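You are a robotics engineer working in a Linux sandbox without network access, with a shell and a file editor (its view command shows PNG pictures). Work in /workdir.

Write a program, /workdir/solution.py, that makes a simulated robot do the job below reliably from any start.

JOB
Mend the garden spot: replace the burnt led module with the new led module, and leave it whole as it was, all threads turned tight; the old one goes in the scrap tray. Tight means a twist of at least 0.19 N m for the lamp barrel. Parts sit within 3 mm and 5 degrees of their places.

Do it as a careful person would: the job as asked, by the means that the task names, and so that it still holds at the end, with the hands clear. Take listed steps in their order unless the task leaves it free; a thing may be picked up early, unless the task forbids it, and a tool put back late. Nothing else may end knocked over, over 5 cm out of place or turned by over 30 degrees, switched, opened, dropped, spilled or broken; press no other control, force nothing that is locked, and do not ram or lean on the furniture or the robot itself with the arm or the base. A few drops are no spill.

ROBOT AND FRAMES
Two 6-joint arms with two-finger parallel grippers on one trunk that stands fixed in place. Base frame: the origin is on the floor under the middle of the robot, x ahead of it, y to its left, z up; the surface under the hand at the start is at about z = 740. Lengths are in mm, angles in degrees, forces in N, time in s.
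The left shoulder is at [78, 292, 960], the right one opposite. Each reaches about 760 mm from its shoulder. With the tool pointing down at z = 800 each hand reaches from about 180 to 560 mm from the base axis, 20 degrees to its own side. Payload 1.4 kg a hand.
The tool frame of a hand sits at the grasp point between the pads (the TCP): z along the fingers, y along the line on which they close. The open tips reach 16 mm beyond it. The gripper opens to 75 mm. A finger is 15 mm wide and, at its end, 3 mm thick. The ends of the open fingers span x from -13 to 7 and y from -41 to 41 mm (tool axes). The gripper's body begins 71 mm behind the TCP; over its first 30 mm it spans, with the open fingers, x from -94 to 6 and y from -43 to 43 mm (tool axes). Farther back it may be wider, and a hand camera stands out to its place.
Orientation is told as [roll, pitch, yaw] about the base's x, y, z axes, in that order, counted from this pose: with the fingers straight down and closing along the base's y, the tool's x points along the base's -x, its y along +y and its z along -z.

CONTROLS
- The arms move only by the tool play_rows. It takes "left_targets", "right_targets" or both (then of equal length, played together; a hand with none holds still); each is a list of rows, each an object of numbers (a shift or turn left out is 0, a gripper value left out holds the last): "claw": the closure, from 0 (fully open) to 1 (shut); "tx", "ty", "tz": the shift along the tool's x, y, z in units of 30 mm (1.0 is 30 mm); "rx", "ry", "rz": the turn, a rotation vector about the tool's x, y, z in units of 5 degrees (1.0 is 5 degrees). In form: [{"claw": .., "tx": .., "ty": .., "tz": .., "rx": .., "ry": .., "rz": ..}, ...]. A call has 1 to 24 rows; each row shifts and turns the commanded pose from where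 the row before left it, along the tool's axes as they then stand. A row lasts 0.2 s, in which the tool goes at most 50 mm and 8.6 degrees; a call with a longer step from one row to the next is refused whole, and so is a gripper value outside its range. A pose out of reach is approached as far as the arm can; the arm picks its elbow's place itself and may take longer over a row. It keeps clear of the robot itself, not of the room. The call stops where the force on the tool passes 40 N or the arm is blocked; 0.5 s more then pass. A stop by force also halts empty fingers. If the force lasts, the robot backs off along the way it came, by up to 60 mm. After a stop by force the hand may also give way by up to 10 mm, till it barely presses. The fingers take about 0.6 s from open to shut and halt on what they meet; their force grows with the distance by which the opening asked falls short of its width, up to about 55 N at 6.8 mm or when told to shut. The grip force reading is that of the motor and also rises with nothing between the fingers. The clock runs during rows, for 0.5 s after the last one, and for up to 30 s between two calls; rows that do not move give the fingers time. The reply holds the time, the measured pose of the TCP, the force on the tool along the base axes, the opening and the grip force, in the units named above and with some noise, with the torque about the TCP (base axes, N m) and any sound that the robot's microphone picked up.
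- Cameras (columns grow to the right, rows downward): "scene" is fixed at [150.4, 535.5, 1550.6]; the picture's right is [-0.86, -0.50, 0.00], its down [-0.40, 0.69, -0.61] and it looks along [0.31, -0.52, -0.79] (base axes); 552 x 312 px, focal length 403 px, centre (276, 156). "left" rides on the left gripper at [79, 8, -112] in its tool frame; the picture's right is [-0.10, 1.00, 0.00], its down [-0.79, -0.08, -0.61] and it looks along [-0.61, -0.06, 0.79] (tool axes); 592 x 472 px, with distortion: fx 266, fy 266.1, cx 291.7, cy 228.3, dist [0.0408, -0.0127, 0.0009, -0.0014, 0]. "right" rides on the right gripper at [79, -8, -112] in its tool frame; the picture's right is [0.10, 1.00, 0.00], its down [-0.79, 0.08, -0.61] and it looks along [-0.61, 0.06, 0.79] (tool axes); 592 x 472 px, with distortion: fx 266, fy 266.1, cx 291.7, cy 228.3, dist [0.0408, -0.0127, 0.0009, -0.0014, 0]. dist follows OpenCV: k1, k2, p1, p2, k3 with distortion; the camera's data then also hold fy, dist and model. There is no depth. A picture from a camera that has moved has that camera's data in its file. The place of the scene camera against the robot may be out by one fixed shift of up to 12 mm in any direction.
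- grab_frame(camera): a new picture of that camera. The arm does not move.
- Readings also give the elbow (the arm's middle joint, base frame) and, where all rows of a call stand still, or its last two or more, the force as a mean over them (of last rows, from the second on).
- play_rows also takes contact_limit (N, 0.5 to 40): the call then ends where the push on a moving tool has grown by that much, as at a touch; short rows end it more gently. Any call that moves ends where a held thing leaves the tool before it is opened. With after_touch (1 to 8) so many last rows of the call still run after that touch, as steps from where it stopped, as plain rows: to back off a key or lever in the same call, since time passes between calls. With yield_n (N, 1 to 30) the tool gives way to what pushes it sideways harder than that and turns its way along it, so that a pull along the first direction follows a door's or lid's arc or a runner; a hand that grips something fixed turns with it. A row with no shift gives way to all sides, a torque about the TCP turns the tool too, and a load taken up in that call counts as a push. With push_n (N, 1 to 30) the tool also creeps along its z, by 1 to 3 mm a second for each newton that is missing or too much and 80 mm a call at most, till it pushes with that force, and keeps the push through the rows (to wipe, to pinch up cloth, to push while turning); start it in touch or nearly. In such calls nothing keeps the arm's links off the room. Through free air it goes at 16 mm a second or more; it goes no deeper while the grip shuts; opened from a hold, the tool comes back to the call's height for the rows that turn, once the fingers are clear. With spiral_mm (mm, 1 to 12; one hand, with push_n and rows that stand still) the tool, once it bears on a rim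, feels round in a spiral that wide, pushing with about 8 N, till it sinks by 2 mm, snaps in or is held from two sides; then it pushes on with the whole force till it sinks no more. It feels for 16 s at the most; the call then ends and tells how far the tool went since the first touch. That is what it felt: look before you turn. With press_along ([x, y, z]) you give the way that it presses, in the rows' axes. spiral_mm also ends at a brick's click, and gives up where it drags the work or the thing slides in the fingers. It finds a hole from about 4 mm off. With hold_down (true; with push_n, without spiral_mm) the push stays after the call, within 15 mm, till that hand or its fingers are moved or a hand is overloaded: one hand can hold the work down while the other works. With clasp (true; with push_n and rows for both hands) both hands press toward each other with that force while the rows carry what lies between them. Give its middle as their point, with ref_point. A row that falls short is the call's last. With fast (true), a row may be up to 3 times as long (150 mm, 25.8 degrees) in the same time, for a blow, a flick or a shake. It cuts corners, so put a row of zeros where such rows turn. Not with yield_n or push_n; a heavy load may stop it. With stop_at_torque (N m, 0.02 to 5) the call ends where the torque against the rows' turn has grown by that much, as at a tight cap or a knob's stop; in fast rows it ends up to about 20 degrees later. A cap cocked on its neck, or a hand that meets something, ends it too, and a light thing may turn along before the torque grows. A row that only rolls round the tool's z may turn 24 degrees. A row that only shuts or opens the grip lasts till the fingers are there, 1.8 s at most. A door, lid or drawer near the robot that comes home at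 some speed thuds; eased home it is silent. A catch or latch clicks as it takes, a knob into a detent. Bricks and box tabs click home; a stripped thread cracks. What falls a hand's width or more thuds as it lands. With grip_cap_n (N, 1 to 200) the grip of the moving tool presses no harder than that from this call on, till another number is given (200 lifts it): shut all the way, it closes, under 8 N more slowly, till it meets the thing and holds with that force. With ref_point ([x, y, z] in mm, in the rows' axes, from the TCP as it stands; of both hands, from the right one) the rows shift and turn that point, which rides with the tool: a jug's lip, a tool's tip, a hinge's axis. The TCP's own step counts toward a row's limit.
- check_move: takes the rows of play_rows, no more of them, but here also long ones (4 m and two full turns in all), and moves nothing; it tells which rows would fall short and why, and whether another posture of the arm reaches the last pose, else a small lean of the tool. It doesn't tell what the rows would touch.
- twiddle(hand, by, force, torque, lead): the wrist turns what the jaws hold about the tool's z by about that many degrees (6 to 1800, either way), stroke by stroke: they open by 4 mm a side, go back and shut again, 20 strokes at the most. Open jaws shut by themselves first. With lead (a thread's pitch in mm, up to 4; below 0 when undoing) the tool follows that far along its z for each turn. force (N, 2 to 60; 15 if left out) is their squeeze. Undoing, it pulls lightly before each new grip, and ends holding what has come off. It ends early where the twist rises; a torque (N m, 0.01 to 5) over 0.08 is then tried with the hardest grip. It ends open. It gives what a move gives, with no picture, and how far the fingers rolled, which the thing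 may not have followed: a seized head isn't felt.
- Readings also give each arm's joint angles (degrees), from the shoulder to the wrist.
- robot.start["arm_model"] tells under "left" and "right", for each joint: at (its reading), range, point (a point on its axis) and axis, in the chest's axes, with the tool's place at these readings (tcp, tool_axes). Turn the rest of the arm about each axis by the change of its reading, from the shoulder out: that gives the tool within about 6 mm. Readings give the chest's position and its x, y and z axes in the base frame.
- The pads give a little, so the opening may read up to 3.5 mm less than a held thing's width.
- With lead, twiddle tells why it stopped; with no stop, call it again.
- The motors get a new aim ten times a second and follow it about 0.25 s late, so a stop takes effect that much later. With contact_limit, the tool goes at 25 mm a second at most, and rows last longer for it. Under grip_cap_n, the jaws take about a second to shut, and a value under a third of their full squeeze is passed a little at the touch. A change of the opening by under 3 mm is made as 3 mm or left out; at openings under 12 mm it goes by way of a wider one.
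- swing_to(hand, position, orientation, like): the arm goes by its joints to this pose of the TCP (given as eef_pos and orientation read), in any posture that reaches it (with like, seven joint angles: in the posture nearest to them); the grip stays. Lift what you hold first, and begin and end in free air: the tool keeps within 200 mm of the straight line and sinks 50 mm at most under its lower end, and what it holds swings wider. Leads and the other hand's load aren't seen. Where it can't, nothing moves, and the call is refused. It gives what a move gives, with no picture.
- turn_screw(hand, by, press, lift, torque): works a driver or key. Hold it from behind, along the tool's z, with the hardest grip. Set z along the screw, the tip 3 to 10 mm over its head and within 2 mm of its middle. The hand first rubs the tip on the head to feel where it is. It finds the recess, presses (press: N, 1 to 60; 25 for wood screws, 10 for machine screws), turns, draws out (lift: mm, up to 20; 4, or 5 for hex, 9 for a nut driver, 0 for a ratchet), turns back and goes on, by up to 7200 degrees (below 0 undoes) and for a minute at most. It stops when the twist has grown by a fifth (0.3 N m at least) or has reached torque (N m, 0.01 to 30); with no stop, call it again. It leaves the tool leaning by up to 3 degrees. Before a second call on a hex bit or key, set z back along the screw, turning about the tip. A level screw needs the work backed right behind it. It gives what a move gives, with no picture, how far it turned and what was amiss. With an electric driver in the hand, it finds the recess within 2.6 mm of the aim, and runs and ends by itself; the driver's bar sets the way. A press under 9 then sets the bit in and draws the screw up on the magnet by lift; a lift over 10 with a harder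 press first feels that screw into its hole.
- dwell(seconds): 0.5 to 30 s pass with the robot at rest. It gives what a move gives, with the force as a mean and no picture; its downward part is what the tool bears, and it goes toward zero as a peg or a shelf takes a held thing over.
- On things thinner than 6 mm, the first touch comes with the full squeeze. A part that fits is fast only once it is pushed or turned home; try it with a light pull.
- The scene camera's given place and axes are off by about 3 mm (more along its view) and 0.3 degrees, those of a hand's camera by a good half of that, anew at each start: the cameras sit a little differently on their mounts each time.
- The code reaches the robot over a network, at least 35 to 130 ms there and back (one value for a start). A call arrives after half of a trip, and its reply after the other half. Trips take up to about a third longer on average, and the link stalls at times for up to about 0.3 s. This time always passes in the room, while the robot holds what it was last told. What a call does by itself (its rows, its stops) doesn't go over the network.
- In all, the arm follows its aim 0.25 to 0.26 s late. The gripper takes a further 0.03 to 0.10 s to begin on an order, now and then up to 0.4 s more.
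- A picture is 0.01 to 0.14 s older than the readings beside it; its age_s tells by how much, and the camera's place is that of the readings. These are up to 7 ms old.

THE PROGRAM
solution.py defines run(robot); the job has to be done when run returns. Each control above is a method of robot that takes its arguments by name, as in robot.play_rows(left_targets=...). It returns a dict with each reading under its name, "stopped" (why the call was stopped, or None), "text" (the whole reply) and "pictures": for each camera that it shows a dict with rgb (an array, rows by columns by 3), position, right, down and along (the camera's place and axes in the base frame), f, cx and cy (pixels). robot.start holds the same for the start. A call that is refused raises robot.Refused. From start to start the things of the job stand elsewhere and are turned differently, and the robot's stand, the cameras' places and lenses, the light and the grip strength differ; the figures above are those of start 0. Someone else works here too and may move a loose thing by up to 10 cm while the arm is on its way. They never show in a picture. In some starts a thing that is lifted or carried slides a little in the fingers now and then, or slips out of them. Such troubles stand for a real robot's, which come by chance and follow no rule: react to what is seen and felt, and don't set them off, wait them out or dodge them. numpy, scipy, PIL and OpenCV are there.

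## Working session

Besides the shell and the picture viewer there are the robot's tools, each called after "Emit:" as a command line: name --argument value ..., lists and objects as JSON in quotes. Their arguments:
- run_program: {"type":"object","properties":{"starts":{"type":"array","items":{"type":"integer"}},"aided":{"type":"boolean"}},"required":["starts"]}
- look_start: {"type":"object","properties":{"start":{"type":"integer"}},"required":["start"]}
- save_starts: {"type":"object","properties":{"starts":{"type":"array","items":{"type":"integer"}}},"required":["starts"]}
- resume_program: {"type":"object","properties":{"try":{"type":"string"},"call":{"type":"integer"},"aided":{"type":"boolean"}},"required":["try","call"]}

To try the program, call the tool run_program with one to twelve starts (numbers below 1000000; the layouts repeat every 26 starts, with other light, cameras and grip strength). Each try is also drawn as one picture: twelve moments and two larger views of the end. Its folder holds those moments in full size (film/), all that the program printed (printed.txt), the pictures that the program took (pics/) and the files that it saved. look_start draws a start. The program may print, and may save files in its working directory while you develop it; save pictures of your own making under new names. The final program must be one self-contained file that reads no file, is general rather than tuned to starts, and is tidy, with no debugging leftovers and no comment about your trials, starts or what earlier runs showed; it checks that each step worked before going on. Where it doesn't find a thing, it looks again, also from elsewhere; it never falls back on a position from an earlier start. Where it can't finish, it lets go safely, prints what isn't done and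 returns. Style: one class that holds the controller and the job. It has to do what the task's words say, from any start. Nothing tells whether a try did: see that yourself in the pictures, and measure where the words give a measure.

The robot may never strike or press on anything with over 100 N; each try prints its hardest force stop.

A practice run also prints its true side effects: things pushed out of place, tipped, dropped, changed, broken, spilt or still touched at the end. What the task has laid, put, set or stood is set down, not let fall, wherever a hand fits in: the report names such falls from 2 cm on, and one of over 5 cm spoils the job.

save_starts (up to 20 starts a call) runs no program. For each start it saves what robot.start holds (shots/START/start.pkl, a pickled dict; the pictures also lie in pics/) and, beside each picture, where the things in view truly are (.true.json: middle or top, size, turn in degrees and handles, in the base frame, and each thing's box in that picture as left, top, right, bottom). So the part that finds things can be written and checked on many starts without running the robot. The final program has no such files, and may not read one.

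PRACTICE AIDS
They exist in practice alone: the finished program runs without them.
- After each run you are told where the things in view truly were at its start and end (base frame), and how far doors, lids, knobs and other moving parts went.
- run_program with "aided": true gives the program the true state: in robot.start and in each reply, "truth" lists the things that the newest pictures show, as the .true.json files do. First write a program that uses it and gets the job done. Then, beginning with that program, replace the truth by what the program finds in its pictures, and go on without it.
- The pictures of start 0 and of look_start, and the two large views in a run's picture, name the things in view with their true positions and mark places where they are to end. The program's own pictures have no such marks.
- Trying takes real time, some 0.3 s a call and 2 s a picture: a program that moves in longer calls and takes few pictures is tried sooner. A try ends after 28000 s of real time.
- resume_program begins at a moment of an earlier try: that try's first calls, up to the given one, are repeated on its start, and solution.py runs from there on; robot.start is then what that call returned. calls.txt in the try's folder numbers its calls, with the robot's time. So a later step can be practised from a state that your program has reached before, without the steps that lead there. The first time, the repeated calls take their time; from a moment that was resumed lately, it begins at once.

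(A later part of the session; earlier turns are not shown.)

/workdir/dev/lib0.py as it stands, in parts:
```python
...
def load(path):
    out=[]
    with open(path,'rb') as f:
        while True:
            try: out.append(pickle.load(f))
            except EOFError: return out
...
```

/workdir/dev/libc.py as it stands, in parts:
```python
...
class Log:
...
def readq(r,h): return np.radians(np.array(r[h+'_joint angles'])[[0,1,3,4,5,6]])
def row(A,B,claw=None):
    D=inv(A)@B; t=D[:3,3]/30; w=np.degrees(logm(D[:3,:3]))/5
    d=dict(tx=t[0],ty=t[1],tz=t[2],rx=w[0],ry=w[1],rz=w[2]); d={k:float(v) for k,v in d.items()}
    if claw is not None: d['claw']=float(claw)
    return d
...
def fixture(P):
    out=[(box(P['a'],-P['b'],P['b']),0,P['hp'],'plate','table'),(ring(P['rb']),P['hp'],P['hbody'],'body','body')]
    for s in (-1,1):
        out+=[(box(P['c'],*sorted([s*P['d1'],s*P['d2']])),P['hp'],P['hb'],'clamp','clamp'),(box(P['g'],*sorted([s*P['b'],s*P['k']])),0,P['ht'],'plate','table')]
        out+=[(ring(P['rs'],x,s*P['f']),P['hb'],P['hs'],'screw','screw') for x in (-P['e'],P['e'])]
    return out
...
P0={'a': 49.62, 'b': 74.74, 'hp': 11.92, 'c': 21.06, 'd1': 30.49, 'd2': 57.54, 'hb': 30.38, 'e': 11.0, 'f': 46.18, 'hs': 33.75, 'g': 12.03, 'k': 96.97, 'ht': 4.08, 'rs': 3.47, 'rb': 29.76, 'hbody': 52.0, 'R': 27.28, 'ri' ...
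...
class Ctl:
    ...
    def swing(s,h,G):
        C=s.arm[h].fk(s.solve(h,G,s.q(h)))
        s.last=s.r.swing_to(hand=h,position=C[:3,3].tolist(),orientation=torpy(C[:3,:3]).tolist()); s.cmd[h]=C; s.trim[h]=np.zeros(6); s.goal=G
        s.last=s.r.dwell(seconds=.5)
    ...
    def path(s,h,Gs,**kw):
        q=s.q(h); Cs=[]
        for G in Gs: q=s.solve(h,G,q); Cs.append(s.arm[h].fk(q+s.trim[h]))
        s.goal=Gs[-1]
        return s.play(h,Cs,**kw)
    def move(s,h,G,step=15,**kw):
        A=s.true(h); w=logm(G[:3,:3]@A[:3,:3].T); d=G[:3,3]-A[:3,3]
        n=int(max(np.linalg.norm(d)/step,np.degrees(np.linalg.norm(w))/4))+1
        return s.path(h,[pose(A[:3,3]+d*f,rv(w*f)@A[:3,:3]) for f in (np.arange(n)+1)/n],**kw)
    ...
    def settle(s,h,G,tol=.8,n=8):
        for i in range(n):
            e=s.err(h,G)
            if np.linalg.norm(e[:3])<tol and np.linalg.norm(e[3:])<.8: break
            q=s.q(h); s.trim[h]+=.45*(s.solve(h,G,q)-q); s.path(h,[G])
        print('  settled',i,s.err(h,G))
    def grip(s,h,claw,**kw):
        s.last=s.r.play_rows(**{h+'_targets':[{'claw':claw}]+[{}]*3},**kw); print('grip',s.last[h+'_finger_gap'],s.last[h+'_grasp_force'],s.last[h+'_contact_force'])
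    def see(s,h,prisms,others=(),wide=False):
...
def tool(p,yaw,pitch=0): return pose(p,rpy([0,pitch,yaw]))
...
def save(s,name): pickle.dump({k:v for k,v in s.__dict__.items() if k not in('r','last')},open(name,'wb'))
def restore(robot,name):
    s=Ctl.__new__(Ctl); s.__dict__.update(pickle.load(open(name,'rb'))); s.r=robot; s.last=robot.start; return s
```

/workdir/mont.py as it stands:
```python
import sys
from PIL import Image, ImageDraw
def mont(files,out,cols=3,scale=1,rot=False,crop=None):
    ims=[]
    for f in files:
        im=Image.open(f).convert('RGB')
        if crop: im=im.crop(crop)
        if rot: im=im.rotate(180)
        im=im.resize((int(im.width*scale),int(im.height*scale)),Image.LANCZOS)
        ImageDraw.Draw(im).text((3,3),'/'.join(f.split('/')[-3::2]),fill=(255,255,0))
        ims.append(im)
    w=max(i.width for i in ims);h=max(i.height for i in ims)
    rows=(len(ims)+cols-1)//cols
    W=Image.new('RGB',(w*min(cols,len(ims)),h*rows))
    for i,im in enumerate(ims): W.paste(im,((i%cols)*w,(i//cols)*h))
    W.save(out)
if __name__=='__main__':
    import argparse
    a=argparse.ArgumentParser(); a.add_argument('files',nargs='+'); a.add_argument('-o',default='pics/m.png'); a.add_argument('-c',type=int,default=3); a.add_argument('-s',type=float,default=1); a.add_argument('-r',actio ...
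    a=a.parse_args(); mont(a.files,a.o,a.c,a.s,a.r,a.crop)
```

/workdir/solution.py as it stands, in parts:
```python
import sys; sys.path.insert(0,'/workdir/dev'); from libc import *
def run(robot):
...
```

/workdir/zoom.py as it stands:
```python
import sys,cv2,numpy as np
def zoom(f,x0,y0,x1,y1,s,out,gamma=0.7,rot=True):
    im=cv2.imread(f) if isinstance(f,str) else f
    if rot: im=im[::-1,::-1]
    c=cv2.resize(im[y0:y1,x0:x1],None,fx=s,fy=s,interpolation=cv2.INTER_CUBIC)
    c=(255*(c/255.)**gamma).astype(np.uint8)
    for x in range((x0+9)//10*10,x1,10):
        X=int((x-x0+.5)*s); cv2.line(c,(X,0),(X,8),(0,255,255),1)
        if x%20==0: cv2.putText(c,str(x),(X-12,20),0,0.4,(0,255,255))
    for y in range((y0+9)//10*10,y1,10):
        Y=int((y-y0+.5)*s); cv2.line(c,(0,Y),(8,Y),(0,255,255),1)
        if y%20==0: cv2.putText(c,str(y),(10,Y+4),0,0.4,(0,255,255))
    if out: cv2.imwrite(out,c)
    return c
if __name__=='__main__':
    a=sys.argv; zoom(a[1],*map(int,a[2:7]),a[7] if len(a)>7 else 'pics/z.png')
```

Emit:
run_program --starts '[3]' --aided true

```text
start 3: the program ran to its end; ended at 185 s after 106 calls; force stops 0; side effects: none; picture: runs/011_start3/film.png
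truly, at the start (base frame, mm): led module middle [443.0, 356.0, 751.0], turned -121.0 degrees; honeycomb louvre middle [410.0, 93.0, 852.0], turned -90.0 degrees; lamp barrel middle [410.0, 93.0, 827.0], turned -90.0 degrees; scrap tray top [380.0, -137.0, 744.0], turned -79.0 degrees; scrap tray middle [380.0, -137.0, 754.0], turned -79.0 degrees; spares tray middle [443.0, 356.0, 747.0], turned -121.0 degrees; leaflet middle [655.0, 68.0, 873.0], turned -93.0 degrees
truly, at the end (base frame, mm): led module middle [443.0, 356.0, 751.0], turned -121.0 degrees; beam reflector middle [410.0, 93.0, 819.0], turned -90.0 degrees; daylight lens middle [410.0, 93.0, 842.0], turned -90.0 degrees; honeycomb louvre middle [410.0, 93.0, 852.0], turned -90.0 degrees; lamp barrel middle [308.0, 212.0, 775.0], turned -75.0 degrees; scrap tray top [380.0, -137.0, 744.0], turned -79.0 degrees; leaflet middle [655.0, 68.0, 873.0], turned -93.0 degrees; scrap tray middle [380.0, -137.0, 754.0], turned -79.0 degrees; spares tray middle [443.0, 356.0, 747.0], turned -121.0 degrees
] 53.8 16.5 None ["left joints allow a turn about the tool's z of: [120.0, -120.0]"]
[ 0.65 -1.09  1.77 -0.15 -0.25  0.14]
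[('led module', [443.0, 356.0, 751.0], [28.0, 28.0, 14.0], -121.0, 0, [744.0, 758.0]), ('beam reflector', [410.0, 93.0, 819.0], [43.0, 43.0, 38.0], -90.0, 0, [800.0, 837.0]), ('daylight lens', [410.0, 93.0, 842.0], [43.0, 43.0, 21.0], -90.0, 0, [831.0, 852.0]), ('honeycomb louvre', [410.0, 93.0, 852.0], [43.0, 43.0, 12.0], -90.0, 0, [846.0, 858.0]), ('lamp barrel', [410.0, 92.0, 905.0], [54.0, 54.0, 70.0], -75.0, 0, [870.0, 941.0])]
165.6 [409.5, 100.5, 931.2] [-1.5, 4.1, -26.2] F [-2.2, 1.4, -2.5] T [-0.03, -0.06, -0.01] 53.8 16.0 None ["left joints allow a turn about the tool's z of: [120.0, -120.0]"]
[-0.12 -0.17  1.31 -0.06 -0.07  0.23]
[('led module', [443.0, 356.0, 751.0], [28.0, 28.0, 14.0], -121.0, 0, [744.0, 758.0]), ('beam reflector', [410.0, 93.0, 819.0], [43.0, 43.0, 38.0], -90.0, 0, [800.0, 837.0]), ('daylight lens', [410.0, 93.0, 842.0], [43.0, 43.0, 21.0], -90.0, 0, [831.0, 852.0]), ('honeycomb louvre', [410.0, 93.0, 852.0], [43.0, 43.0, 12.0], -90.0, 0, [846.0, 858.0]), ('lamp barrel', [409.0, 92.0, 913.0], [54.0, 54.0, 70.0], -75.0, 0, [878.0, 949.0])]
172.9 [305.6, 217.3, 793.6] [-2.0, 4.4, -25.8] F [1.2, -0.1, -1.5] T [-0.03, 0.01, 0.02] 53.8 16.6 None ["left joints allow a turn about the tool's z of: [110.0, -130.0]"]
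grip 74.6 0.0 [-1.5, 0.4, 0.1]
[('led module', [443.0, 356.0, 751.0], [28.0, 28.0, 14.0], -121.0, 0, [744.0, 758.0]), ('honeycomb louvre', [410.0, 93.0, 852.0], [43.0, 43.0, 12.0], -90.0, 0, [846.0, 858.0]), ('lamp barrel', [308.0, 212.0, 775.0], [54.0, 54.0, 70.0], -75.0, 0, [740.0, 810.0])]
see 99 left 393 0.9 [371.09 114.88 903.2 ] surprise [-0.04  0.04 -0.19] [-0.24 -0.4   0.  ]
see 101 left 403 0.89 [411.31  90.03 892.18] surprise [ 0.41 -1.8  -0.04] [ 0.36  0.79 -0.24]
see 103 left 335 0.83 [405.92  96.8  829.25] surprise [-0.42 -0.13  0.45] [-0.04 -0.47 -0.02]
see 105 left 346 0.88 [402.98  99.34 823.91] surprise [ 1.01  0.51 -0.36] [-0.06 -0.03  0.04]
saved at 105
[('led module', [443.0, 356.0, 751.0], [28.0, 28.0, 14.0], -121.0, 0, [744.0, 758.0]), ('beam reflector', [410.0, 93.0, 819.0], [43.0, 43.0, 38.0], -90.0, 0, [800.0, 837.0]), ('daylight lens', [410.0, 93.0, 842.0], [43.0, 43.0, 21.0], -90.0, 0, [831.0, 852.0]), ('honeycomb louvre', [410.0, 93.0, 852.0], [43.0, 43.0, 12.0], -90.0, 0, [846.0, 858.0]), ('lamp barrel', [308.0, 212.0, 775.0], [54.0, 54.0, 70.0], -75.0, 0, [740.0, 810.0])]
```

```bash
cd /workdir; d=$(ls -d runs/* | tail -1); sed -n '/saved at/,$p' $d/printed.txt | sed "s/('led module[^)]*), //; s/\[43.0, 43.0, ..\.0\], //g; s/\"left joints.*//" | head -28 | cut -c1-330; python3 mont.py -r -c 4 -s 1.3 --crop 130 0 490 320 $(ls $d/pics/*left.png | tail -14 | sed -n '1p;4p;7p;9p;11,14p')
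```

```text
saved at 73
152.7 [409.7, 100.4, 854.1] [-1.5, 4.6, -27.1] F [0.0, 0.0, -2.0] T [-0.01, -0.04, -0.02] 53.8 16.5 None [
[-0.05 -0.24 -3.89  0.23  0.37 -0.66]
[('daylight lens', [410.0, 93.0, 842.0], -90.0, 0, [831.0, 852.0]), ('honeycomb louvre', [410.0, 93.0, 852.0], -90.0, 0, [846.0, 858.0]), ('lamp barrel', [410.0, 93.0, 836.0], [54.0, 54.0, 70.0], -76.0, 0, [801.0, 871.0])]
154.5 [409.7, 101.5, 863.1] [-1.6, 4.6, -26.7] F [0.2, 0.2, -3.2] T [-0.01, -0.01, -0.04] 53.8 16.3 None [
[-0.04  0.93 -3.92  0.13  0.42 -0.27]
[('daylight lens', [410.0, 93.0, 842.0], -90.0, 0, [831.0, 852.0]), ('honeycomb louvre', [410.0, 93.0, 852.0], -90.0, 0, [846.0, 858.0]), ('lamp barrel', [410.0, 93.0, 845.0], [54.0, 54.0, 70.0], -76.0, 0, [810.0, 880.0])]
156.3 [409.9, 100.5, 874.0] [-1.5, 4.0, -26.7] F [3.3, -1.3, -1.6] T [-0.01, -0.01, -0.02] 53.8 16.3 None [
[ 0.18 -0.13 -1.84 -0.07 -0.16 -0.26]
[('beam reflector', [410.0, 93.0, 819.0], -90.0, 0, [800.0, 837.0]), ('daylight lens', [410.0, 93.0, 842.0], -90.0, 0, [831.0, 852.0]), ('honeycomb louvre', [410.0, 93.0, 852.0], -90.0, 0, [846.0, 858.0]), ('lamp barrel', [410.0, 92.0, 856.0], [54.0, 54.0, 70.0], -76.0, 0, [821.0, 892.0])]
157.9 [410.1, 100.4, 883.3] [-1.5, 4.1, -26.3] F [0.1, 0.3, -1.9] T [-0.03, -0.03, -0.03] 53.8 16.1 None [
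[ 0.37 -0.21 -1.58 -0.05 -0.07  0.13]
[('beam reflector', [410.0, 93.0, 819.0], -90.0, 0, [800.0, 837.0]), ('honeycomb louvre', [410.0, 93.0, 852.0], -90.0, 0, [846.0, 858.0]), ('lamp barrel', [410.0, 92.0, 865.0], [54.0, 54.0, 70.0], -75.0, 0, [830.0, 900.0])]
159.4 [409.7, 100.7, 893.4] [-1.5, 4.3, -26.2] F [0.0, 1.6, -2.8] T [-0.05, -0.03, -0.05] 53.8 16.1 None [
[-0.02  0.1  -0.55  0.03  0.11  0.23]
[('beam reflector', [410.0, 93.0, 819.0], -90.0, 0, [800.0, 837.0]), ('honeycomb louvre', [410.0, 93.0, 852.0], -90.0, 0, [846.0, 858.0]), ('lamp barrel', [409.0, 93.0, 875.0], [54.0, 54.0, 70.0], -75.0, 0, [840.0, 910.0])]
161.1 [408.8, 100.3, 901.9] [-1.5, 4.3, -26.2] F [-0.5, 0.0, -2.3] T [0.0, -0.03, -0.05] 53.8 16.2 None [
[-0.92 -0.33 -1.06  0.02  0.11  0.23]
[('beam reflector', [410.0, 93.0, 819.0], -90.0, 0, [800.0, 837.0]), ('honeycomb louvre', [410.0, 93.0, 852.0], -90.0, 0, [846.0, 858.0]), ('lamp barrel', [409.0, 93.0, 884.0], [54.0, 54.0, 70.0], -75.0, 0, [849.0, 919.0])]
162.7 [409.6, 100.3, 911.3] [-1.5, 4.0, -26.2] F [1.0, -0.1, -2.1] T [-0.01, -0.01, -0.02] 53.8 16.6 None [
[-0.08 -0.34 -0.57 -0.11 -0.16  0.23]
[('beam reflector', [410.0, 93.0, 819.0], -90.0, 0, [800.0, 837.0]), ('daylight lens', [410.0, 93.0, 842.0], -90.0, 0, [831.0, 852.0]), ('honeycomb louvre', [410.0, 93.0, 852.0], -90.0, 0, [846.0, 858.0]), ('lamp barrel', [410.0, 92.0, 893.0], [54.0, 54.0, 70.0], -75.0, 0, [858.0, 928.0])]
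164.2 [410.3, 99.6, 922.6] [-1.5, 3.9, -26.3] F [-1.9, 1.2, -1.6] T [-0.04, -0.01, 0.0] 53.8 16.5 None [
[ 0.65 -1.09  1.77 -0.15 -0.25  0.14]
[('beam reflector', [410.0, 93.0, 819.0], -90.0, 0, [800.0, 837.0]), ('daylight lens', [410.0, 93.0, 842.0], -90.0, 0, [831.0, 852.0]), ('honeycomb louvre', [410.0, 93.0, 852.0], -90.0, 0, [846.0, 858.0]), ('lamp barrel', [410.0, 92.0, 905.0], [54.0, 54.0, 70.0], -75.0, 0, [870.0, 941.0])]
165.6 [409.5, 100.5, 931.2] [-1.5, 4.1, -26.2] F [-2.2, 1.4, -2.5] T [-0.03, -0.06, -0.01] 53.8 16.0 None [
[-0.12 -0.17  1.31 -0.06 -0.07  0.23]
[('beam reflector', [410.0, 93.0, 819.0], -90.0, 0, [800.0, 837.0]), ('daylight lens', [410.0, 93.0, 842.0], -90.0, 0, [831.0, 852.0]), ('honeycomb louvre', [410.0, 93.0, 852.0], -90.0, 0, [846.0, 858.0]), ('lamp barrel', [409.0, 92.0, 913.0], [54.0, 54.0, 70.0], -75.0, 0, [878.0, 949.0])]
```

View /workdir/pics/m.png

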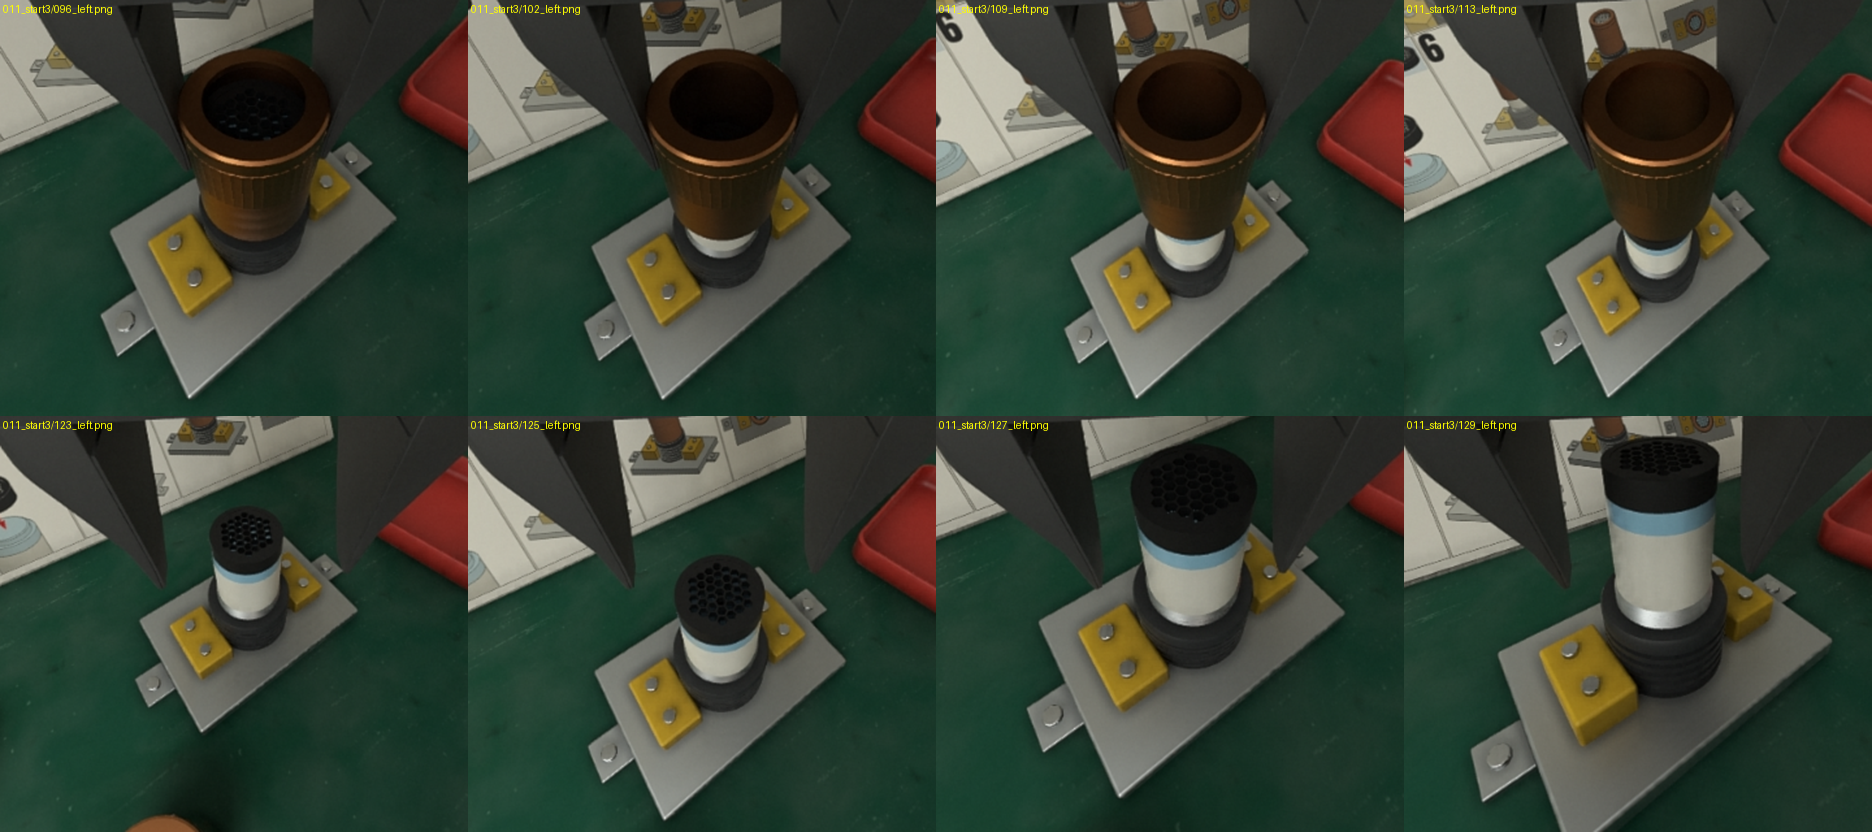

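```bash
cd /workdir/dev; python3 - <<'EOF'
s=open('lib0.py').read()
s=s.replace("def row(","def T1(r): return ' '.join('%s%s t%d y%d|'%(t['name'].split()[-1 if 'burnt' not in t['name'] else 0],[int(v) for v in t['centre']],t['tilt'],t['yaw']) for t in r.get('truth',[]) if 'centre' in t and 'tray' not in t['name'] and t['name']!='leaflet')\ndef row(")
open('lib0.py','w').write(s)
s=open('ctl0.py').read()
s+='''
def truth(r): print('   ',T1(r))
def report(r,h): print(r['clock'],r[h+'_eef_pos'],'F',r[h+'_contact_force'],'T',r[h+'_torque'],r[h+'_finger_gap'],r[h+'_grasp_force'],r['stopped'],[l for l in r['text'].split('\\n') if not l.startswith(('left','right','chest','clock','truth'))])
'''
open('ctl0.py','w').write(s)
EOF
cat lib0.py vis0.py ctl0.py > libc.py; cat > e6.py <<'EOF'
import sys; sys.path.insert(0,'/workdir/dev'); from libc import *
def run(robot):
    robot=Log(robot); s=restore(robot,'/workdir/runs/011_start3/s2.pkl'); O=s.O[:3,3]; h='left'; fx=fixture(P0)
    G=tool(O+[0,0,80],-30); s.move(h,G); s.settle(h,G); s.see(h,fx); s.settle(h,G,.6)
    s.grip(h,.35); s.grip(h,1,grip_cap_n=10); truth(robot.grab_frame(camera=h))
    for z in (88,96,110,130):
        r=s.move(h,tool(O+[0,0,z],-30),step=3); report(r,h); truth(robot.grab_frame(camera=h))
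    s.move(h,tool(O+[-110,-20,130],-30)); s.move(h,tool(O+[-110,-20,40],-30)); s.see(h,fx); r=s.move(h,tool(O+[-110,-20,18],-30),step=3,contact_limit=6); report(r,h); s.grip(h,.3); s.grip(h,0); truth(robot.grab_frame(camera=h))
    s.move(h,tool(O+[-110,-20,130],-30))
    for d,yaw,pit in [([-20,10,130],-30,0),([0,0,95],-30,0),([0,0,95],-30,-25),([0,0,95],10,10),([0,0,79],-30,0)]:
        s.move(h,tool(O+d,yaw,pit)); s.see(h,fx)
    print(robot.grab_frame(camera=h)['truth'])
    s.settle(h,s.goal,.6); save(s,'s3.pkl'); print('saved at',robot.n)
    s.grip(h,.5); s.grip(h,1,grip_cap_n=10); truth(robot.grab_frame(camera=h))
    for z in (84,90,110):
        r=s.move(h,tool(O+[0,0,z],-30),step=3); report(r,h); truth(robot.grab_frame(camera=h))
    s.move(h,tool(O+[-10,130,110],-30)); s.move(h,tool(O+[-10,130,35],-30)); r=s.move(h,tool(O+[-10,130,16],-30),step=3,contact_limit=6); report(r,h); s.grip(h,.4); truth(robot.grab_frame(camera=h));  s.move(h,tool(O+[-10,130,110],-30)); s.grip(h,0)
    for d,yaw,pit in [([-20,10,130],-30,0),([0,0,85],-30,0),([0,0,80],-30,-25),([0,0,85],10,10),([-25,12,55],-30,-35),([0,0,110],-30,0)]:
        s.move(h,tool(O+d+[0,0,25],yaw,pit)); 
        if d[2]>60: s.move(h,tool(O+d,yaw,pit))
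        s.see(h,fx)
    save(s,'s4.pkl'); print('saved at',robot.n)
EOF
cp e6.py ../solution.py
```

```text
(no output)
```

Emit:
resume_program --try "runs/011_start3" --call 105 --aided true

```text
start 3: the program ran to its end; ended at 287 s after 82 calls; force stops 0; side effects: none; picture: runs/012_start3/film.png
truly, at the start (base frame, mm): led module middle [443.0, 356.0, 751.0], turned -121.0 degrees; honeycomb louvre middle [410.0, 93.0, 852.0], turned -90.0 degrees; lamp barrel middle [410.0, 93.0, 827.0], turned -90.0 degrees; scrap tray top [380.0, -137.0, 744.0], turned -79.0 degrees; scrap tray middle [380.0, -137.0, 754.0], turned -79.0 degrees; spares tray middle [443.0, 356.0, 747.0], turned -121.0 degrees; leaflet middle [655.0, 68.0, 873.0], turned -93.0 degrees
truly, at the end (base frame, mm): led module middle [443.0, 356.0, 751.0], turned -121.0 degrees; beam reflector middle [302.0, 74.0, 759.0], turned -90.0 degrees; daylight lens middle [302.0, 74.0, 782.0], turned -90.0 degrees; honeycomb louvre middle [302.0, 74.0, 792.0], turned -90.0 degrees; lamp barrel middle [308.0, 212.0, 775.0], turned -75.0 degrees; burnt led module middle [411.0, 93.0, 807.0], turned -86.0 degrees; scrap tray top [380.0, -137.0, 744.0], turned -79.0 degrees; leaflet middle [655.0, 68.0, 873.0], turned -93.0 degrees; scrap tray middle [380.0, -137.0, 754.0], turned -79.0 degrees; spares tray middle [443.0, 356.0, 747.0], turned -121.0 degrees
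79.0, 'tilt': 0, 'foot_top_z': [740.0, 768.0]}, {'name': 'spares tray', 'centre': [443.0, 356.0, 747.0], 'size': [120.0, 110.0, 14.0], 'yaw': -121.0, 'tilt': 0, 'foot_top_z': [740.0, 754.0]}]
  settled 6 [-0.32 -0.07  0.22  0.13 -0.05 -0.08]
saved at 49
grip 38.6 0.0 [-0.8, 0.8, -1.5]
grip 34.8 13.5 [0.2, -0.2, 0.4]
    module[443, 356, 751] t0 y-121| reflector[302, 74, 759] t0 y-90| lens[302, 74, 782] t0 y-90| louvre[302, 74, 792] t0 y-90| barrel[308, 212, 775] t0 y-75| burnt[411, 93, 807] t0 y-86|
246.6 [409.6, 100.4, 820.8] F [-3.1, 0.8, -8.8] T [0.1, -0.07, 0.16] 34.8 13.7 None []
    module[443, 356, 751] t0 y-121| reflector[302, 74, 759] t0 y-90| lens[302, 74, 782] t0 y-90| louvre[302, 74, 792] t0 y-90| barrel[308, 212, 775] t0 y-75| burnt[411, 93, 807] t0 y-86|
248.2 [409.4, 99.8, 822.1] F [-0.4, 0.7, -15.3] T [-0.04, 0.13, 0.09] 34.8 13.4 None []
    module[443, 356, 751] t0 y-121| reflector[302, 74, 759] t0 y-90| lens[302, 74, 782] t0 y-90| louvre[302, 74, 792] t0 y-90| barrel[308, 212, 775] t0 y-75| burnt[411, 93, 807] t0 y-86|
STOP stopped in row 7 (left hand): the held thing left the tool; the commanded pose is now the measured one
251.5 [410.7, 100.8, 839.1] F [-2.0, 0.3, -0.7] T [-0.02, -0.05, 0.03] 4.3 0.0 stopped in row 7 (left hand): the held thing left the tool; the commanded pose is now the measured one ['stopped in row 7 (left hand): the held thing left the tool; the commanded pose is now the measured one']
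    module[443, 356, 751] t0 y-121| reflector[302, 74, 759] t0 y-90| lens[302, 74, 782] t0 y-90| louvre[302, 74, 792] t0 y-90| barrel[308, 212, 775] t0 y-75| burnt[411, 93, 807] t0 y-86|
258.1 [397.2, 225.2, 760.3] F [-0.8, 0.0, 0.8] T [0.02, 0.01, 0.02] 0.0 27.5 None []
grip 44.4 0.0 [0.0, 0.0, 0.3]
    module[443, 356, 751] t0 y-121| reflector[302, 74, 759] t0 y-90| louvre[302, 74, 792] t0 y-90| barrel[308, 212, 775] t0 y-75| burnt[411, 93, 807] t0 y-86|
grip 74.4 0.1 [1.3, -0.5, 0.3]
see 68 left 409 0.95 [388.04 102.34 873.45] surprise [ 0.07 -2.29  1.07] [-0.05 -0.16 -0.36]
see 71 left 376 0.92 [407.26  95.41 828.25] surprise [-0.54 -0.13 -0.02] [ 0.04  0.09 -0.04]
see 74 left 328 0.89 [407.45  96.59 821.51] surprise [0.62 0.58 0.04] [-0.04 -0.16 -0.07]
see 77 left 351 0.9 [409.43  94.46 827.17] surprise [ 0.85 -0.3  -0.34] [-0.21 -0.04  0.07]
see 79 left 291 0.82 [381.78 111.46 817.11] surprise [2.43 1.7  0.27] [0.18 0.04 0.11]
see 82 left 409 0.94 [406.52  93.99 853.05] surprise [-2.43 -1.62  0.57] [0.17 0.22 0.21]
saved at 82
```

```bash
cd /workdir; d=$(ls -d runs/* | tail -1); cat $d/printed.txt | cut -c1-600 | head -32; ls $d/pics/*left.png | xargs -n1 basename | tr '\n' ' '
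```

```text
  settled 7 [ 0.66 -0.34 -0.35 -0.07 -0.28 -0.07]
see 10 left 323 0.81 [410.52  94.3  819.26] surprise [-0.13  1.63 -0.39] [0.17 0.32 0.3 ]
  settled 3 [ 0.39 -0.4  -0.15  0.01 -0.14  0.03]
grip 47.8 0.1 [-1.3, 0.5, -0.6]
grip 42.7 11.5 [-0.9, 1.1, 0.4]
    module[443, 356, 751] t0 y-121| reflector[411, 92, 821] t0 y-90| lens[411, 92, 844] t0 y-90| louvre[411, 92, 855] t0 y-90| barrel[308, 212, 775] t0 y-75|
202.6 [411.9, 98.2, 827.5] F [0.5, -0.6, -0.7] T [-0.03, 0.0, -0.02] 42.7 11.5 None []
    module[443, 356, 751] t0 y-121| reflector[411, 92, 824] t0 y-90| lens[411, 92, 848] t0 y-90| louvre[411, 92, 858] t0 y-90| barrel[308, 212, 775] t0 y-75|
204.2 [411.7, 98.9, 835.6] F [0.4, 0.1, -1.6] T [0.01, -0.01, 0.04] 42.7 11.8 None []
    module[443, 356, 751] t0 y-121| reflector[411, 92, 832] t1 y-90| lens[411, 93, 856] t1 y-90| louvre[411, 93, 866] t1 y-90| barrel[308, 212, 775] t0 y-75|
206.3 [412.1, 98.5, 850.1] F [-1.1, 0.9, -1.3] T [0.0, -0.05, 0.01] 42.7 11.6 None []
    module[443, 356, 751] t0 y-121| reflector[412, 92, 847] t1 y-90| lens[412, 92, 871] t1 y-90| louvre[412, 92, 881] t1 y-90| barrel[308, 212, 775] t0 y-75| burnt[410, 93, 807] t0 y-90|
208.7 [412.1, 98.3, 868.7] F [0.3, -0.2, -2.5] T [0.0, 0.0, -0.01] 42.7 12.3 None []
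    module[443, 356, 751] t0 y-121| reflector[411, 92, 865] t0 y-90| lens[411, 92, 888] t0 y-90| louvre[411, 92, 899] t0 y-90| barrel[308, 212, 775] t0 y-75| burnt[410, 93, 807] t0 y-90|
see 27 left 178 0.78 [298.2   71.91 784.32] surprise [-0.91 -2.03 -0.  ] [-0.05 -1.01 -0.09]
215.7 [303.9, 82.7, 762.5] F [-1.1, -0.1, 0.3] T [0.05, 0.05, 0.01] 42.7 12.0 None []
grip 52.6 0.1 [0.1, 1.3, 1.2]
grip 74.4 0.1 [-2.3, -0.5, 2.4]
    module[443, 356, 751] t0 y-121| reflector[302, 74, 759] t0 y-90| lens[302, 74, 782] t0 y-90| louvre[302, 74, 792] t0 y-90| barrel[308, 212, 775] t0 y-75| burnt[411, 93, 807] t0 y-86|
see 34 left 413 0.95 [392.64  98.26 872.79] surprise [ 0.64 -0.62  1.01] [-0.11  0.9  -0.14]
see 36 left 407 0.95 [406.93  91.58 838.04] surprise [-0.48  0.31 -0.22] [0.16 0.29 0.02]
see 38 left 323 0.88 [406.31  93.07 833.08] surprise [ 0.1   0.04 -0.34] [-0.1  -0.31 -0.17]
see 40 left 377 0.92 [416.14  93.   836.27] surprise [0.25 0.75 0.13] [-0.02  0.07  0.06]
see 42 left 369 0.92 [407.86  93.31 817.83] surprise [ 0.12  1.82 -0.75] [0.08 0.09 0.41]
[{'name': 'led module', 'centre': [443.0, 356.0, 751.0], 'size': [28.0, 28.0, 14.0], 'yaw': -121.0, 'tilt': 0, 'foot_top_z': [744.0, 758.0]}, {'name': 'beam reflector', 'centre': [302.0, 74.0, 759.0], 'size': [43.0, 43.0, 38.0], 'yaw': -90.0, 'tilt': 0, 'foot_top_z': [740.0, 777.0]}, {'name': 'daylight lens', 'centre': [302.0, 74.0, 782.0], 'size': [43.0, 43.0, 21.0], 'yaw': -90.0, 'tilt': 0, 'foot_top_z': [771.0, 792.0]}, {'name': 'honeycomb louvre', 'centre': [302.0, 74.0, 792.0], 'size': [43.0, 43.0, 12.0], 'yaw': -90.0, 'tilt': 0, 'foot_top_z': [786.0, 798.0]}, {'name': 'lamp barrel', 'cen
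  settled 6 [-0.32 -0.07  0.22  0.13 -0.05 -0.08]
saved at 49
grip 38.6 0.0 [-0.8, 0.8, -1.5]
grip 34.8 13.5 [0.2, -0.2, 0.4]
    module[443, 356, 751] t0 y-121| reflector[302, 74, 759] t0 y-90| lens[302, 74, 782] t0 y-90| louvre[302, 74, 792] t0 y-90| barrel[308, 212, 775] t0 y-75| burnt[411, 93, 807] t0 y-86|
246.6 [409.6, 100.4, 820.8] F [-3.1, 0.8, -8.8] T [0.1, -0.07, 0.16] 34.8 13.7 None []
    module[443, 356, 751] t0 y-121| reflector[302, 74, 759] t0 y-90| lens[302, 74, 782] t0 y-90| louvre[302, 74, 792] t0 y-90| barrel[308, 212, 775] t0 y-75| burnt[411, 93, 807] t0 y-86|
130_left.png 141_left.png 148_left.png 150_left.png 152_left.png 154_left.png 156_left.png 160_left.png 164_left.png 168_left.png 170_left.png 172_left.png 174_left.png 176_left.png 177_left.png 187_left.png 189_left.png 192_left.png 194_left.png 199_left.png 205_left.png 208_left.png 211_left.png 215_left.png 217_left.png 220_left.png 
```

```bash
cd /workdir; d=runs/012_start3/pics; python3 - <<'EOF'
import cv2,numpy as np
from zoom import zoom
d='runs/012_start3/pics/'
a=[zoom(d+f'{n}_left.png',210,y,390,y+180,3,None,0.7) for n,y in [(148,150),(156,150),(170,230),(172,270),(177,210),(217,230)]]
cv2.imwrite('pics/a.png',np.vstack([np.hstack(a[:3]),np.hstack(a[3:])]))
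EOF
grep -o "{'name': 'burnt[^}]*}" runs/012_start3/printed.txt
```

```text
{'name': 'burnt led module', 'centre': [411.0, 93.0, 807.0], 'size': [28.0, 28.0, 14.0], 'yaw': -86.0, 'tilt': 0, 'foot_top_z': [800.0, 814.0]}
```

View /workdir/pics/a.png

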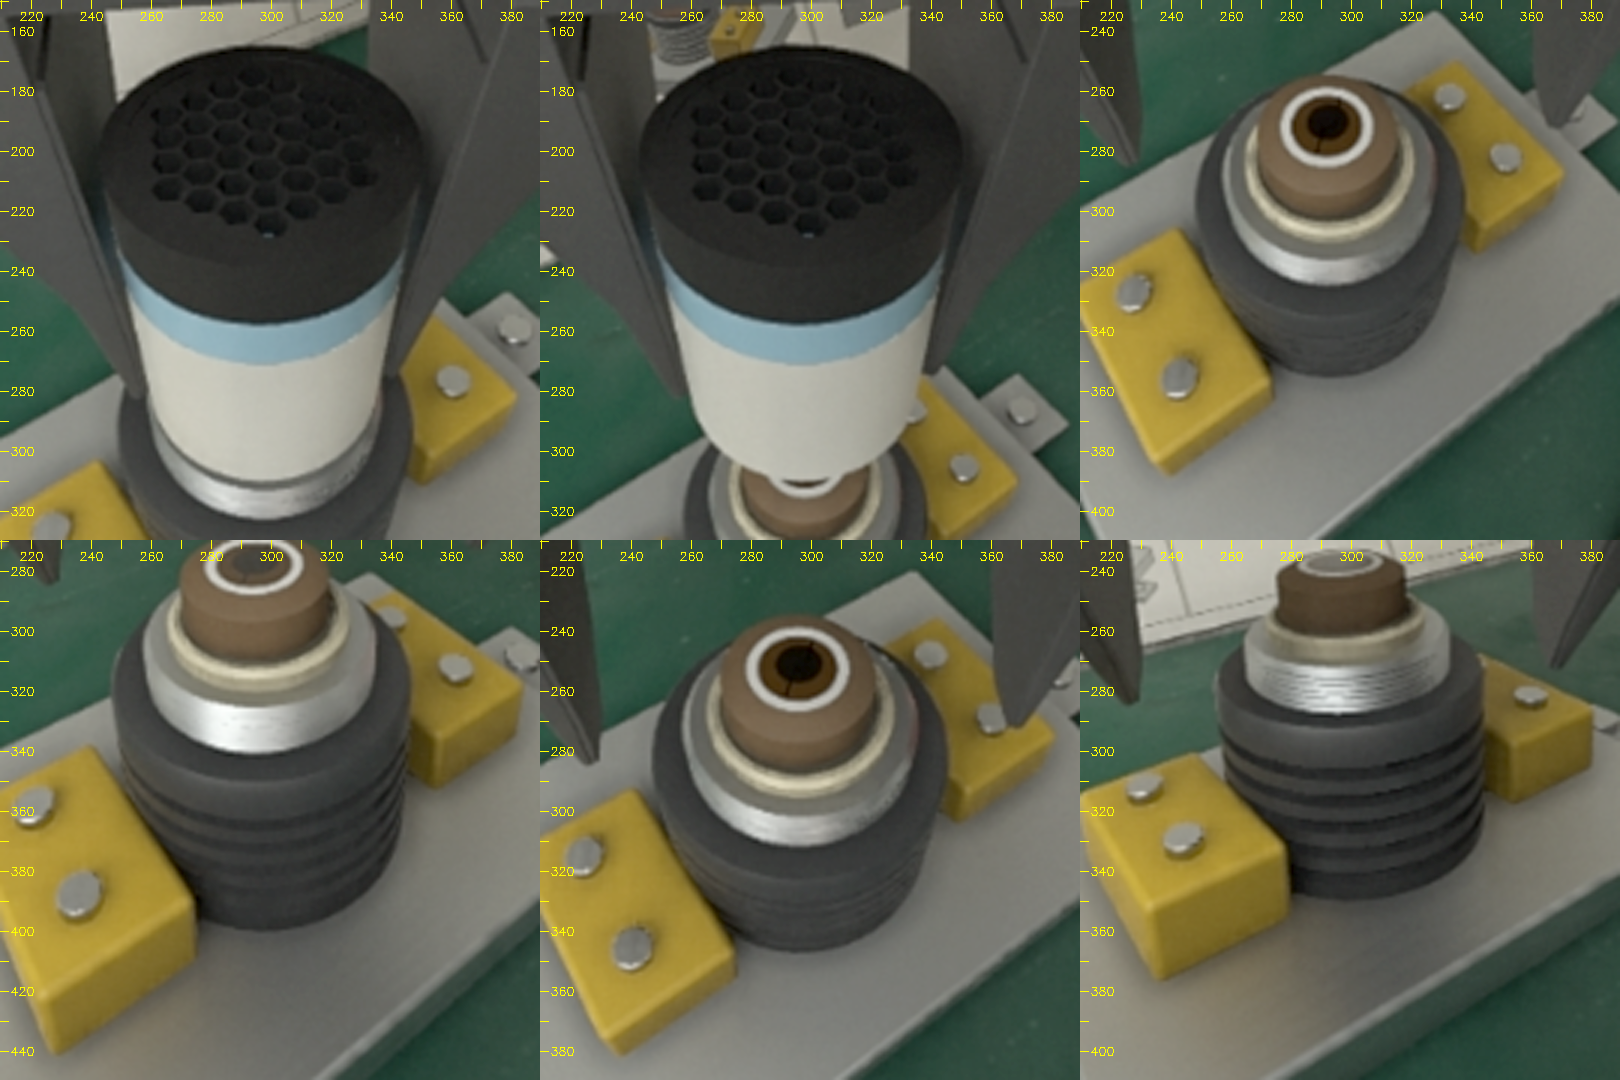

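```bash
cd /workdir/dev; python3 - <<'EOF'
from lib0 import *
L=load('../runs/012_start3/log.pkl')
for n,kw,r in L:
    if n=='play_rows' and ('claw' in kw['left_targets'][0] or len(kw['left_targets'])==1): print(r['clock'],r['left_eef_pos'],r['left_finger_gap'],kw['left_targets'][0].get('claw'),kw.get('grip_cap_n'))
    if r.get('clock',0)>203: break
EOF
cat > e7.py <<'EOF'
import sys; sys.path.insert(0,'/workdir/dev'); from libc import *
def run(robot):
    robot=Log(robot); s=restore(robot,'/workdir/runs/012_start3/s3.pkl'); O=s.O[:3,3]; h='left'; fx=fixture(P0)
    G=tool(O+[0,0,83],-30); s.move(h,G); s.settle(h,G,.6)
    s.grip(h,.5); s.grip(h,1,grip_cap_n=10); truth(robot.grab_frame(camera=h))
    for z in (88,94,110):
        r=s.move(h,tool(O+[0,0,z],-30),step=3); report(r,h); truth(robot.grab_frame(camera=h))
    s.settle(h,s.goal); save(s,'s5.pkl'); print('saved at',robot.n)
    s.move(h,tool(O+[-10,150,110],-30)); s.move(h,tool(O+[-10,150,35],-30)); r=s.move(h,tool(O+[-10,150,21],-30),step=3,contact_limit=6); report(r,h); s.grip(h,.4); truth(robot.grab_frame(camera=h));  s.move(h,tool(O+[-10,150,110],-30)); s.grip(h,0)
    for d,yaw,pit in [([-20,10,130],-30,0),([0,0,85],-30,0),([0,0,80],-30,-25),([0,0,85],10,10),([-25,12,85],-30,-35),([0,0,110],-30,0)]:
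        s.move(h,tool(O+d+[0,0,25],yaw,pit)); s.move(h,tool(O+d,yaw,pit))
        s.see(h,fx)
    save(s,'s4.pkl'); print('saved at',robot.n)
    s.move(h,tool(O+[0,0,130],-30)); B=np.array([308,212,740.]); s.move(h,tool(B+[0,0,130],-30)); s.move(h,tool(B+[0,0,51],-30)); s.settle(h,s.goal); s.grip(h,1,grip_cap_n=20); s.move(h,tool(B+[0,0,200],-30))
    s.move(h,tool([420,60,1020],-50,-70))
    s.swing('right',tool([420,-120,960],80,-50)); robot.grab_frame(camera='right'); s.swing('right',tool([440,-50,960],90,-50)); robot.grab_frame(camera='right')
EOF
cp e7.py ../solution.py
```

```text
187.7 [409.5, 102.5, 824.3] 74.6 None None
188.5 [409.0, 102.5, 823.1] 74.6 None None
189.3 [406.7, 103.8, 821.5] 74.6 None None
190.2 [407.3, 103.0, 821.5] 74.6 None None
191.0 [408.2, 102.8, 821.5] 74.6 None None
191.9 [408.5, 102.3, 820.0] 74.6 None None
192.7 [409.0, 101.9, 820.2] 74.6 None None
193.6 [410.6, 101.1, 821.0] 74.6 None None
194.7 [410.5, 99.2, 821.4] 74.6 None None
195.5 [410.6, 99.1, 821.5] 74.6 None None
196.4 [410.5, 99.5, 821.5] 74.6 None None
199.4 [411.6, 99.8, 821.6] 47.8 0.35 None
201.3 [412.0, 98.8, 823.4] 42.7 1 10
```

Emit:
resume_program --try "runs/012_start3" --call 154 --aided true

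```text
start 3: the program ran to its end; ended at 327 s after 69 calls; force stops 0; side effects: spot barrel is still touched; picture: runs/013_start3/film.png
truly, at the start (base frame, mm): led module middle [443.0, 356.0, 751.0], turned -121.0 degrees; honeycomb louvre middle [410.0, 93.0, 852.0], turned -90.0 degrees; lamp barrel middle [410.0, 93.0, 827.0], turned -90.0 degrees; scrap tray top [380.0, -137.0, 744.0], turned -79.0 degrees; scrap tray middle [380.0, -137.0, 754.0], turned -79.0 degrees; spares tray middle [443.0, 356.0, 747.0], turned -121.0 degrees; leaflet middle [655.0, 68.0, 873.0], turned -93.0 degrees
truly, at the end (base frame, mm): led module middle [443.0, 356.0, 751.0], turned -121.0 degrees; beam reflector middle [302.0, 74.0, 759.0], turned -90.0 degrees; daylight lens middle [302.0, 74.0, 782.0], turned -90.0 degrees; honeycomb louvre middle [302.0, 74.0, 792.0], turned -90.0 degrees; lamp barrel middle [427.0, 54.0, 1008.0], turned -119.0 degrees; burnt led module middle [397.0, 243.0, 747.0], turned -86.0 degrees; scrap tray top [380.0, -137.0, 744.0], turned -79.0 degrees; scrap tray middle [380.0, -137.0, 754.0], turned -79.0 degrees; leaflet middle [655.0, 68.0, 873.0], turned -93.0 degrees; spares tray middle [443.0, 356.0, 747.0], turned -121.0 degrees
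  settled 7 [-0.31  0.14  0.37  0.09  0.09 -0.08]
grip 38.6 0.0 [-0.6, 0.5, 0.6]
grip 26.6 14.4 [2.7, -2.1, 1.2]
    module[443, 356, 751] t0 y-121| reflector[302, 74, 759] t0 y-90| lens[302, 74, 782] t0 y-90| louvre[302, 74, 792] t0 y-90| barrel[308, 212, 775] t0 y-75| burnt[410, 93, 807] t0 y-86|
254.1 [409.9, 100.4, 828.0] F [0.3, -0.3, -1.1] T [0.0, -0.01, 0.05] 26.6 14.3 None []
    module[443, 356, 751] t0 y-121| reflector[302, 74, 759] t0 y-90| lens[302, 74, 782] t0 y-90| louvre[302, 74, 792] t0 y-90| barrel[308, 212, 775] t0 y-75| burnt[410, 93, 810] t0 y-86|
255.6 [409.4, 100.7, 834.8] F [0.4, 0.4, -0.1] T [-0.01, -0.01, 0.0] 26.6 14.0 None []
    module[443, 356, 751] t0 y-121| reflector[302, 74, 759] t0 y-90| lens[302, 74, 782] t0 y-90| louvre[302, 74, 792] t0 y-90| barrel[308, 212, 775] t0 y-75| burnt[409, 93, 816] t0 y-86|
257.6 [410.1, 100.4, 850.6] F [0.5, -0.2, -0.3] T [-0.02, 0.01, 0.03] 26.6 14.7 None []
    module[443, 356, 751] t0 y-121| reflector[302, 74, 759] t0 y-90| lens[302, 74, 782] t0 y-90| louvre[302, 74, 792] t0 y-90| barrel[308, 212, 775] t0 y-75| burnt[409, 93, 832] t0 y-86|
  settled 7 [0.16 0.43 1.61 0.08 0.09 0.02]
saved at 25
270.8 [395.2, 244.8, 764.7] F [-0.5, 0.1, 0.3] T [-0.02, 0.0, 0.03] 26.6 13.7 None []
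grip 44.6 0.1 [0.6, 0.5, 1.4]
    module[443, 356, 751] t0 y-121| reflector[302, 74, 759] t0 y-90| lens[302, 74, 782] t0 y-90| louvre[302, 74, 792] t0 y-90| barrel[308, 212, 775] t0 y-75| burnt[397, 243, 747] t0 y-86|
grip 74.6 0.0 [-1.0, -0.3, -1.1]
see 35 left 414 0.97 [386.03 103.99 873.39] surprise [ 0.38 -1.35  0.97] [-0.08 -0.14 -0.23]
see 38 left 375 0.91 [405.55  93.64 827.12] surprise [-0.71 -0.82 -0.22] [ 0.12  0.12 -0.12]
see 41 left 333 0.89 [404.38  95.28 820.53] surprise [ 0.3  -0.08  0.45] [-0.14 -0.15 -0.22]
see 44 left 347 0.9 [408.03  95.59 827.36] surprise [ 0.42  0.13 -0.54] [-0.   -0.17  0.1 ]
see 47 left 288 0.82 [380.4  109.85 824.13] surprise [1.3  1.22 0.44] [0.18 0.3  0.11]
see 50 left 412 0.94 [405.63  93.85 853.55] surprise [-1.59 -1.31  0.31] [0.13 0.02 0.03]
saved at 50
  settled 7 [-0.56 -0.14  0.17 -0.01 -0.1  -0.4 ]
grip 53.8 16.5 [-0.3, -0.2, -0.2]
```

```bash
cd /workdir; d=$(ls -d runs/* | tail -1); head -3 $d/calls.txt; tail -2 $d/calls.txt; head -14 $d/printed.txt | cut -c1-250;  ls $d/pics/*.png | xargs -n1 basename | tr '\n' ' '
```

```text
1 1.3 s swing_to
2 2.5 s dwell
3 3.6 s swing_to
222 326.8 s dwell
223 326.9 s grab_frame
  settled 7 [-0.31  0.14  0.37  0.09  0.09 -0.08]
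grip 38.6 0.0 [-0.6, 0.5, 0.6]
grip 26.6 14.4 [2.7, -2.1, 1.2]
    module[443, 356, 751] t0 y-121| reflector[302, 74, 759] t0 y-90| lens[302, 74, 782] t0 y-90| louvre[302, 74, 792] t0 y-90| barrel[308, 212, 775] t0 y-75| burnt[410, 93, 807] t0 y-86|
254.1 [409.9, 100.4, 828.0] F [0.3, -0.3, -1.1] T [0.0, -0.01, 0.05] 26.6 14.3 None []
    module[443, 356, 751] t0 y-121| reflector[302, 74, 759] t0 y-90| lens[302, 74, 782] t0 y-90| louvre[302, 74, 792] t0 y-90| barrel[308, 212, 775] t0 y-75| burnt[410, 93, 810] t0 y-86|
255.6 [409.4, 100.7, 834.8] F [0.4, 0.4, -0.1] T [-0.01, -0.01, 0.0] 26.6 14.0 None []
    module[443, 356, 751] t0 y-121| reflector[302, 74, 759] t0 y-90| lens[302, 74, 782] t0 y-90| louvre[302, 74, 792] t0 y-90| barrel[308, 212, 775] t0 y-75| burnt[409, 93, 816] t0 y-86|
257.6 [410.1, 100.4, 850.6] F [0.5, -0.2, -0.3] T [-0.02, 0.01, 0.03] 26.6 14.7 None []
    module[443, 356, 751] t0 y-121| reflector[302, 74, 759] t0 y-90| lens[302, 74, 782] t0 y-90| louvre[302, 74, 792] t0 y-90| barrel[308, 212, 775] t0 y-75| burnt[409, 93, 832] t0 y-86|
  settled 7 [0.16 0.43 1.61 0.08 0.09 0.02]
saved at 25
270.8 [395.2, 244.8, 764.7] F [-0.5, 0.1, 0.3] T [-0.02, 0.0, 0.03] 26.6 13.7 None []
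grip 44.6 0.1 [0.6, 0.5, 1.4]
197_left.png 199_left.png 201_left.png 204_left.png 218_left.png 223_left.png 226_left.png 229_left.png 233_left.png 236_left.png 239_left.png 257_right.png 260_right.png 
```

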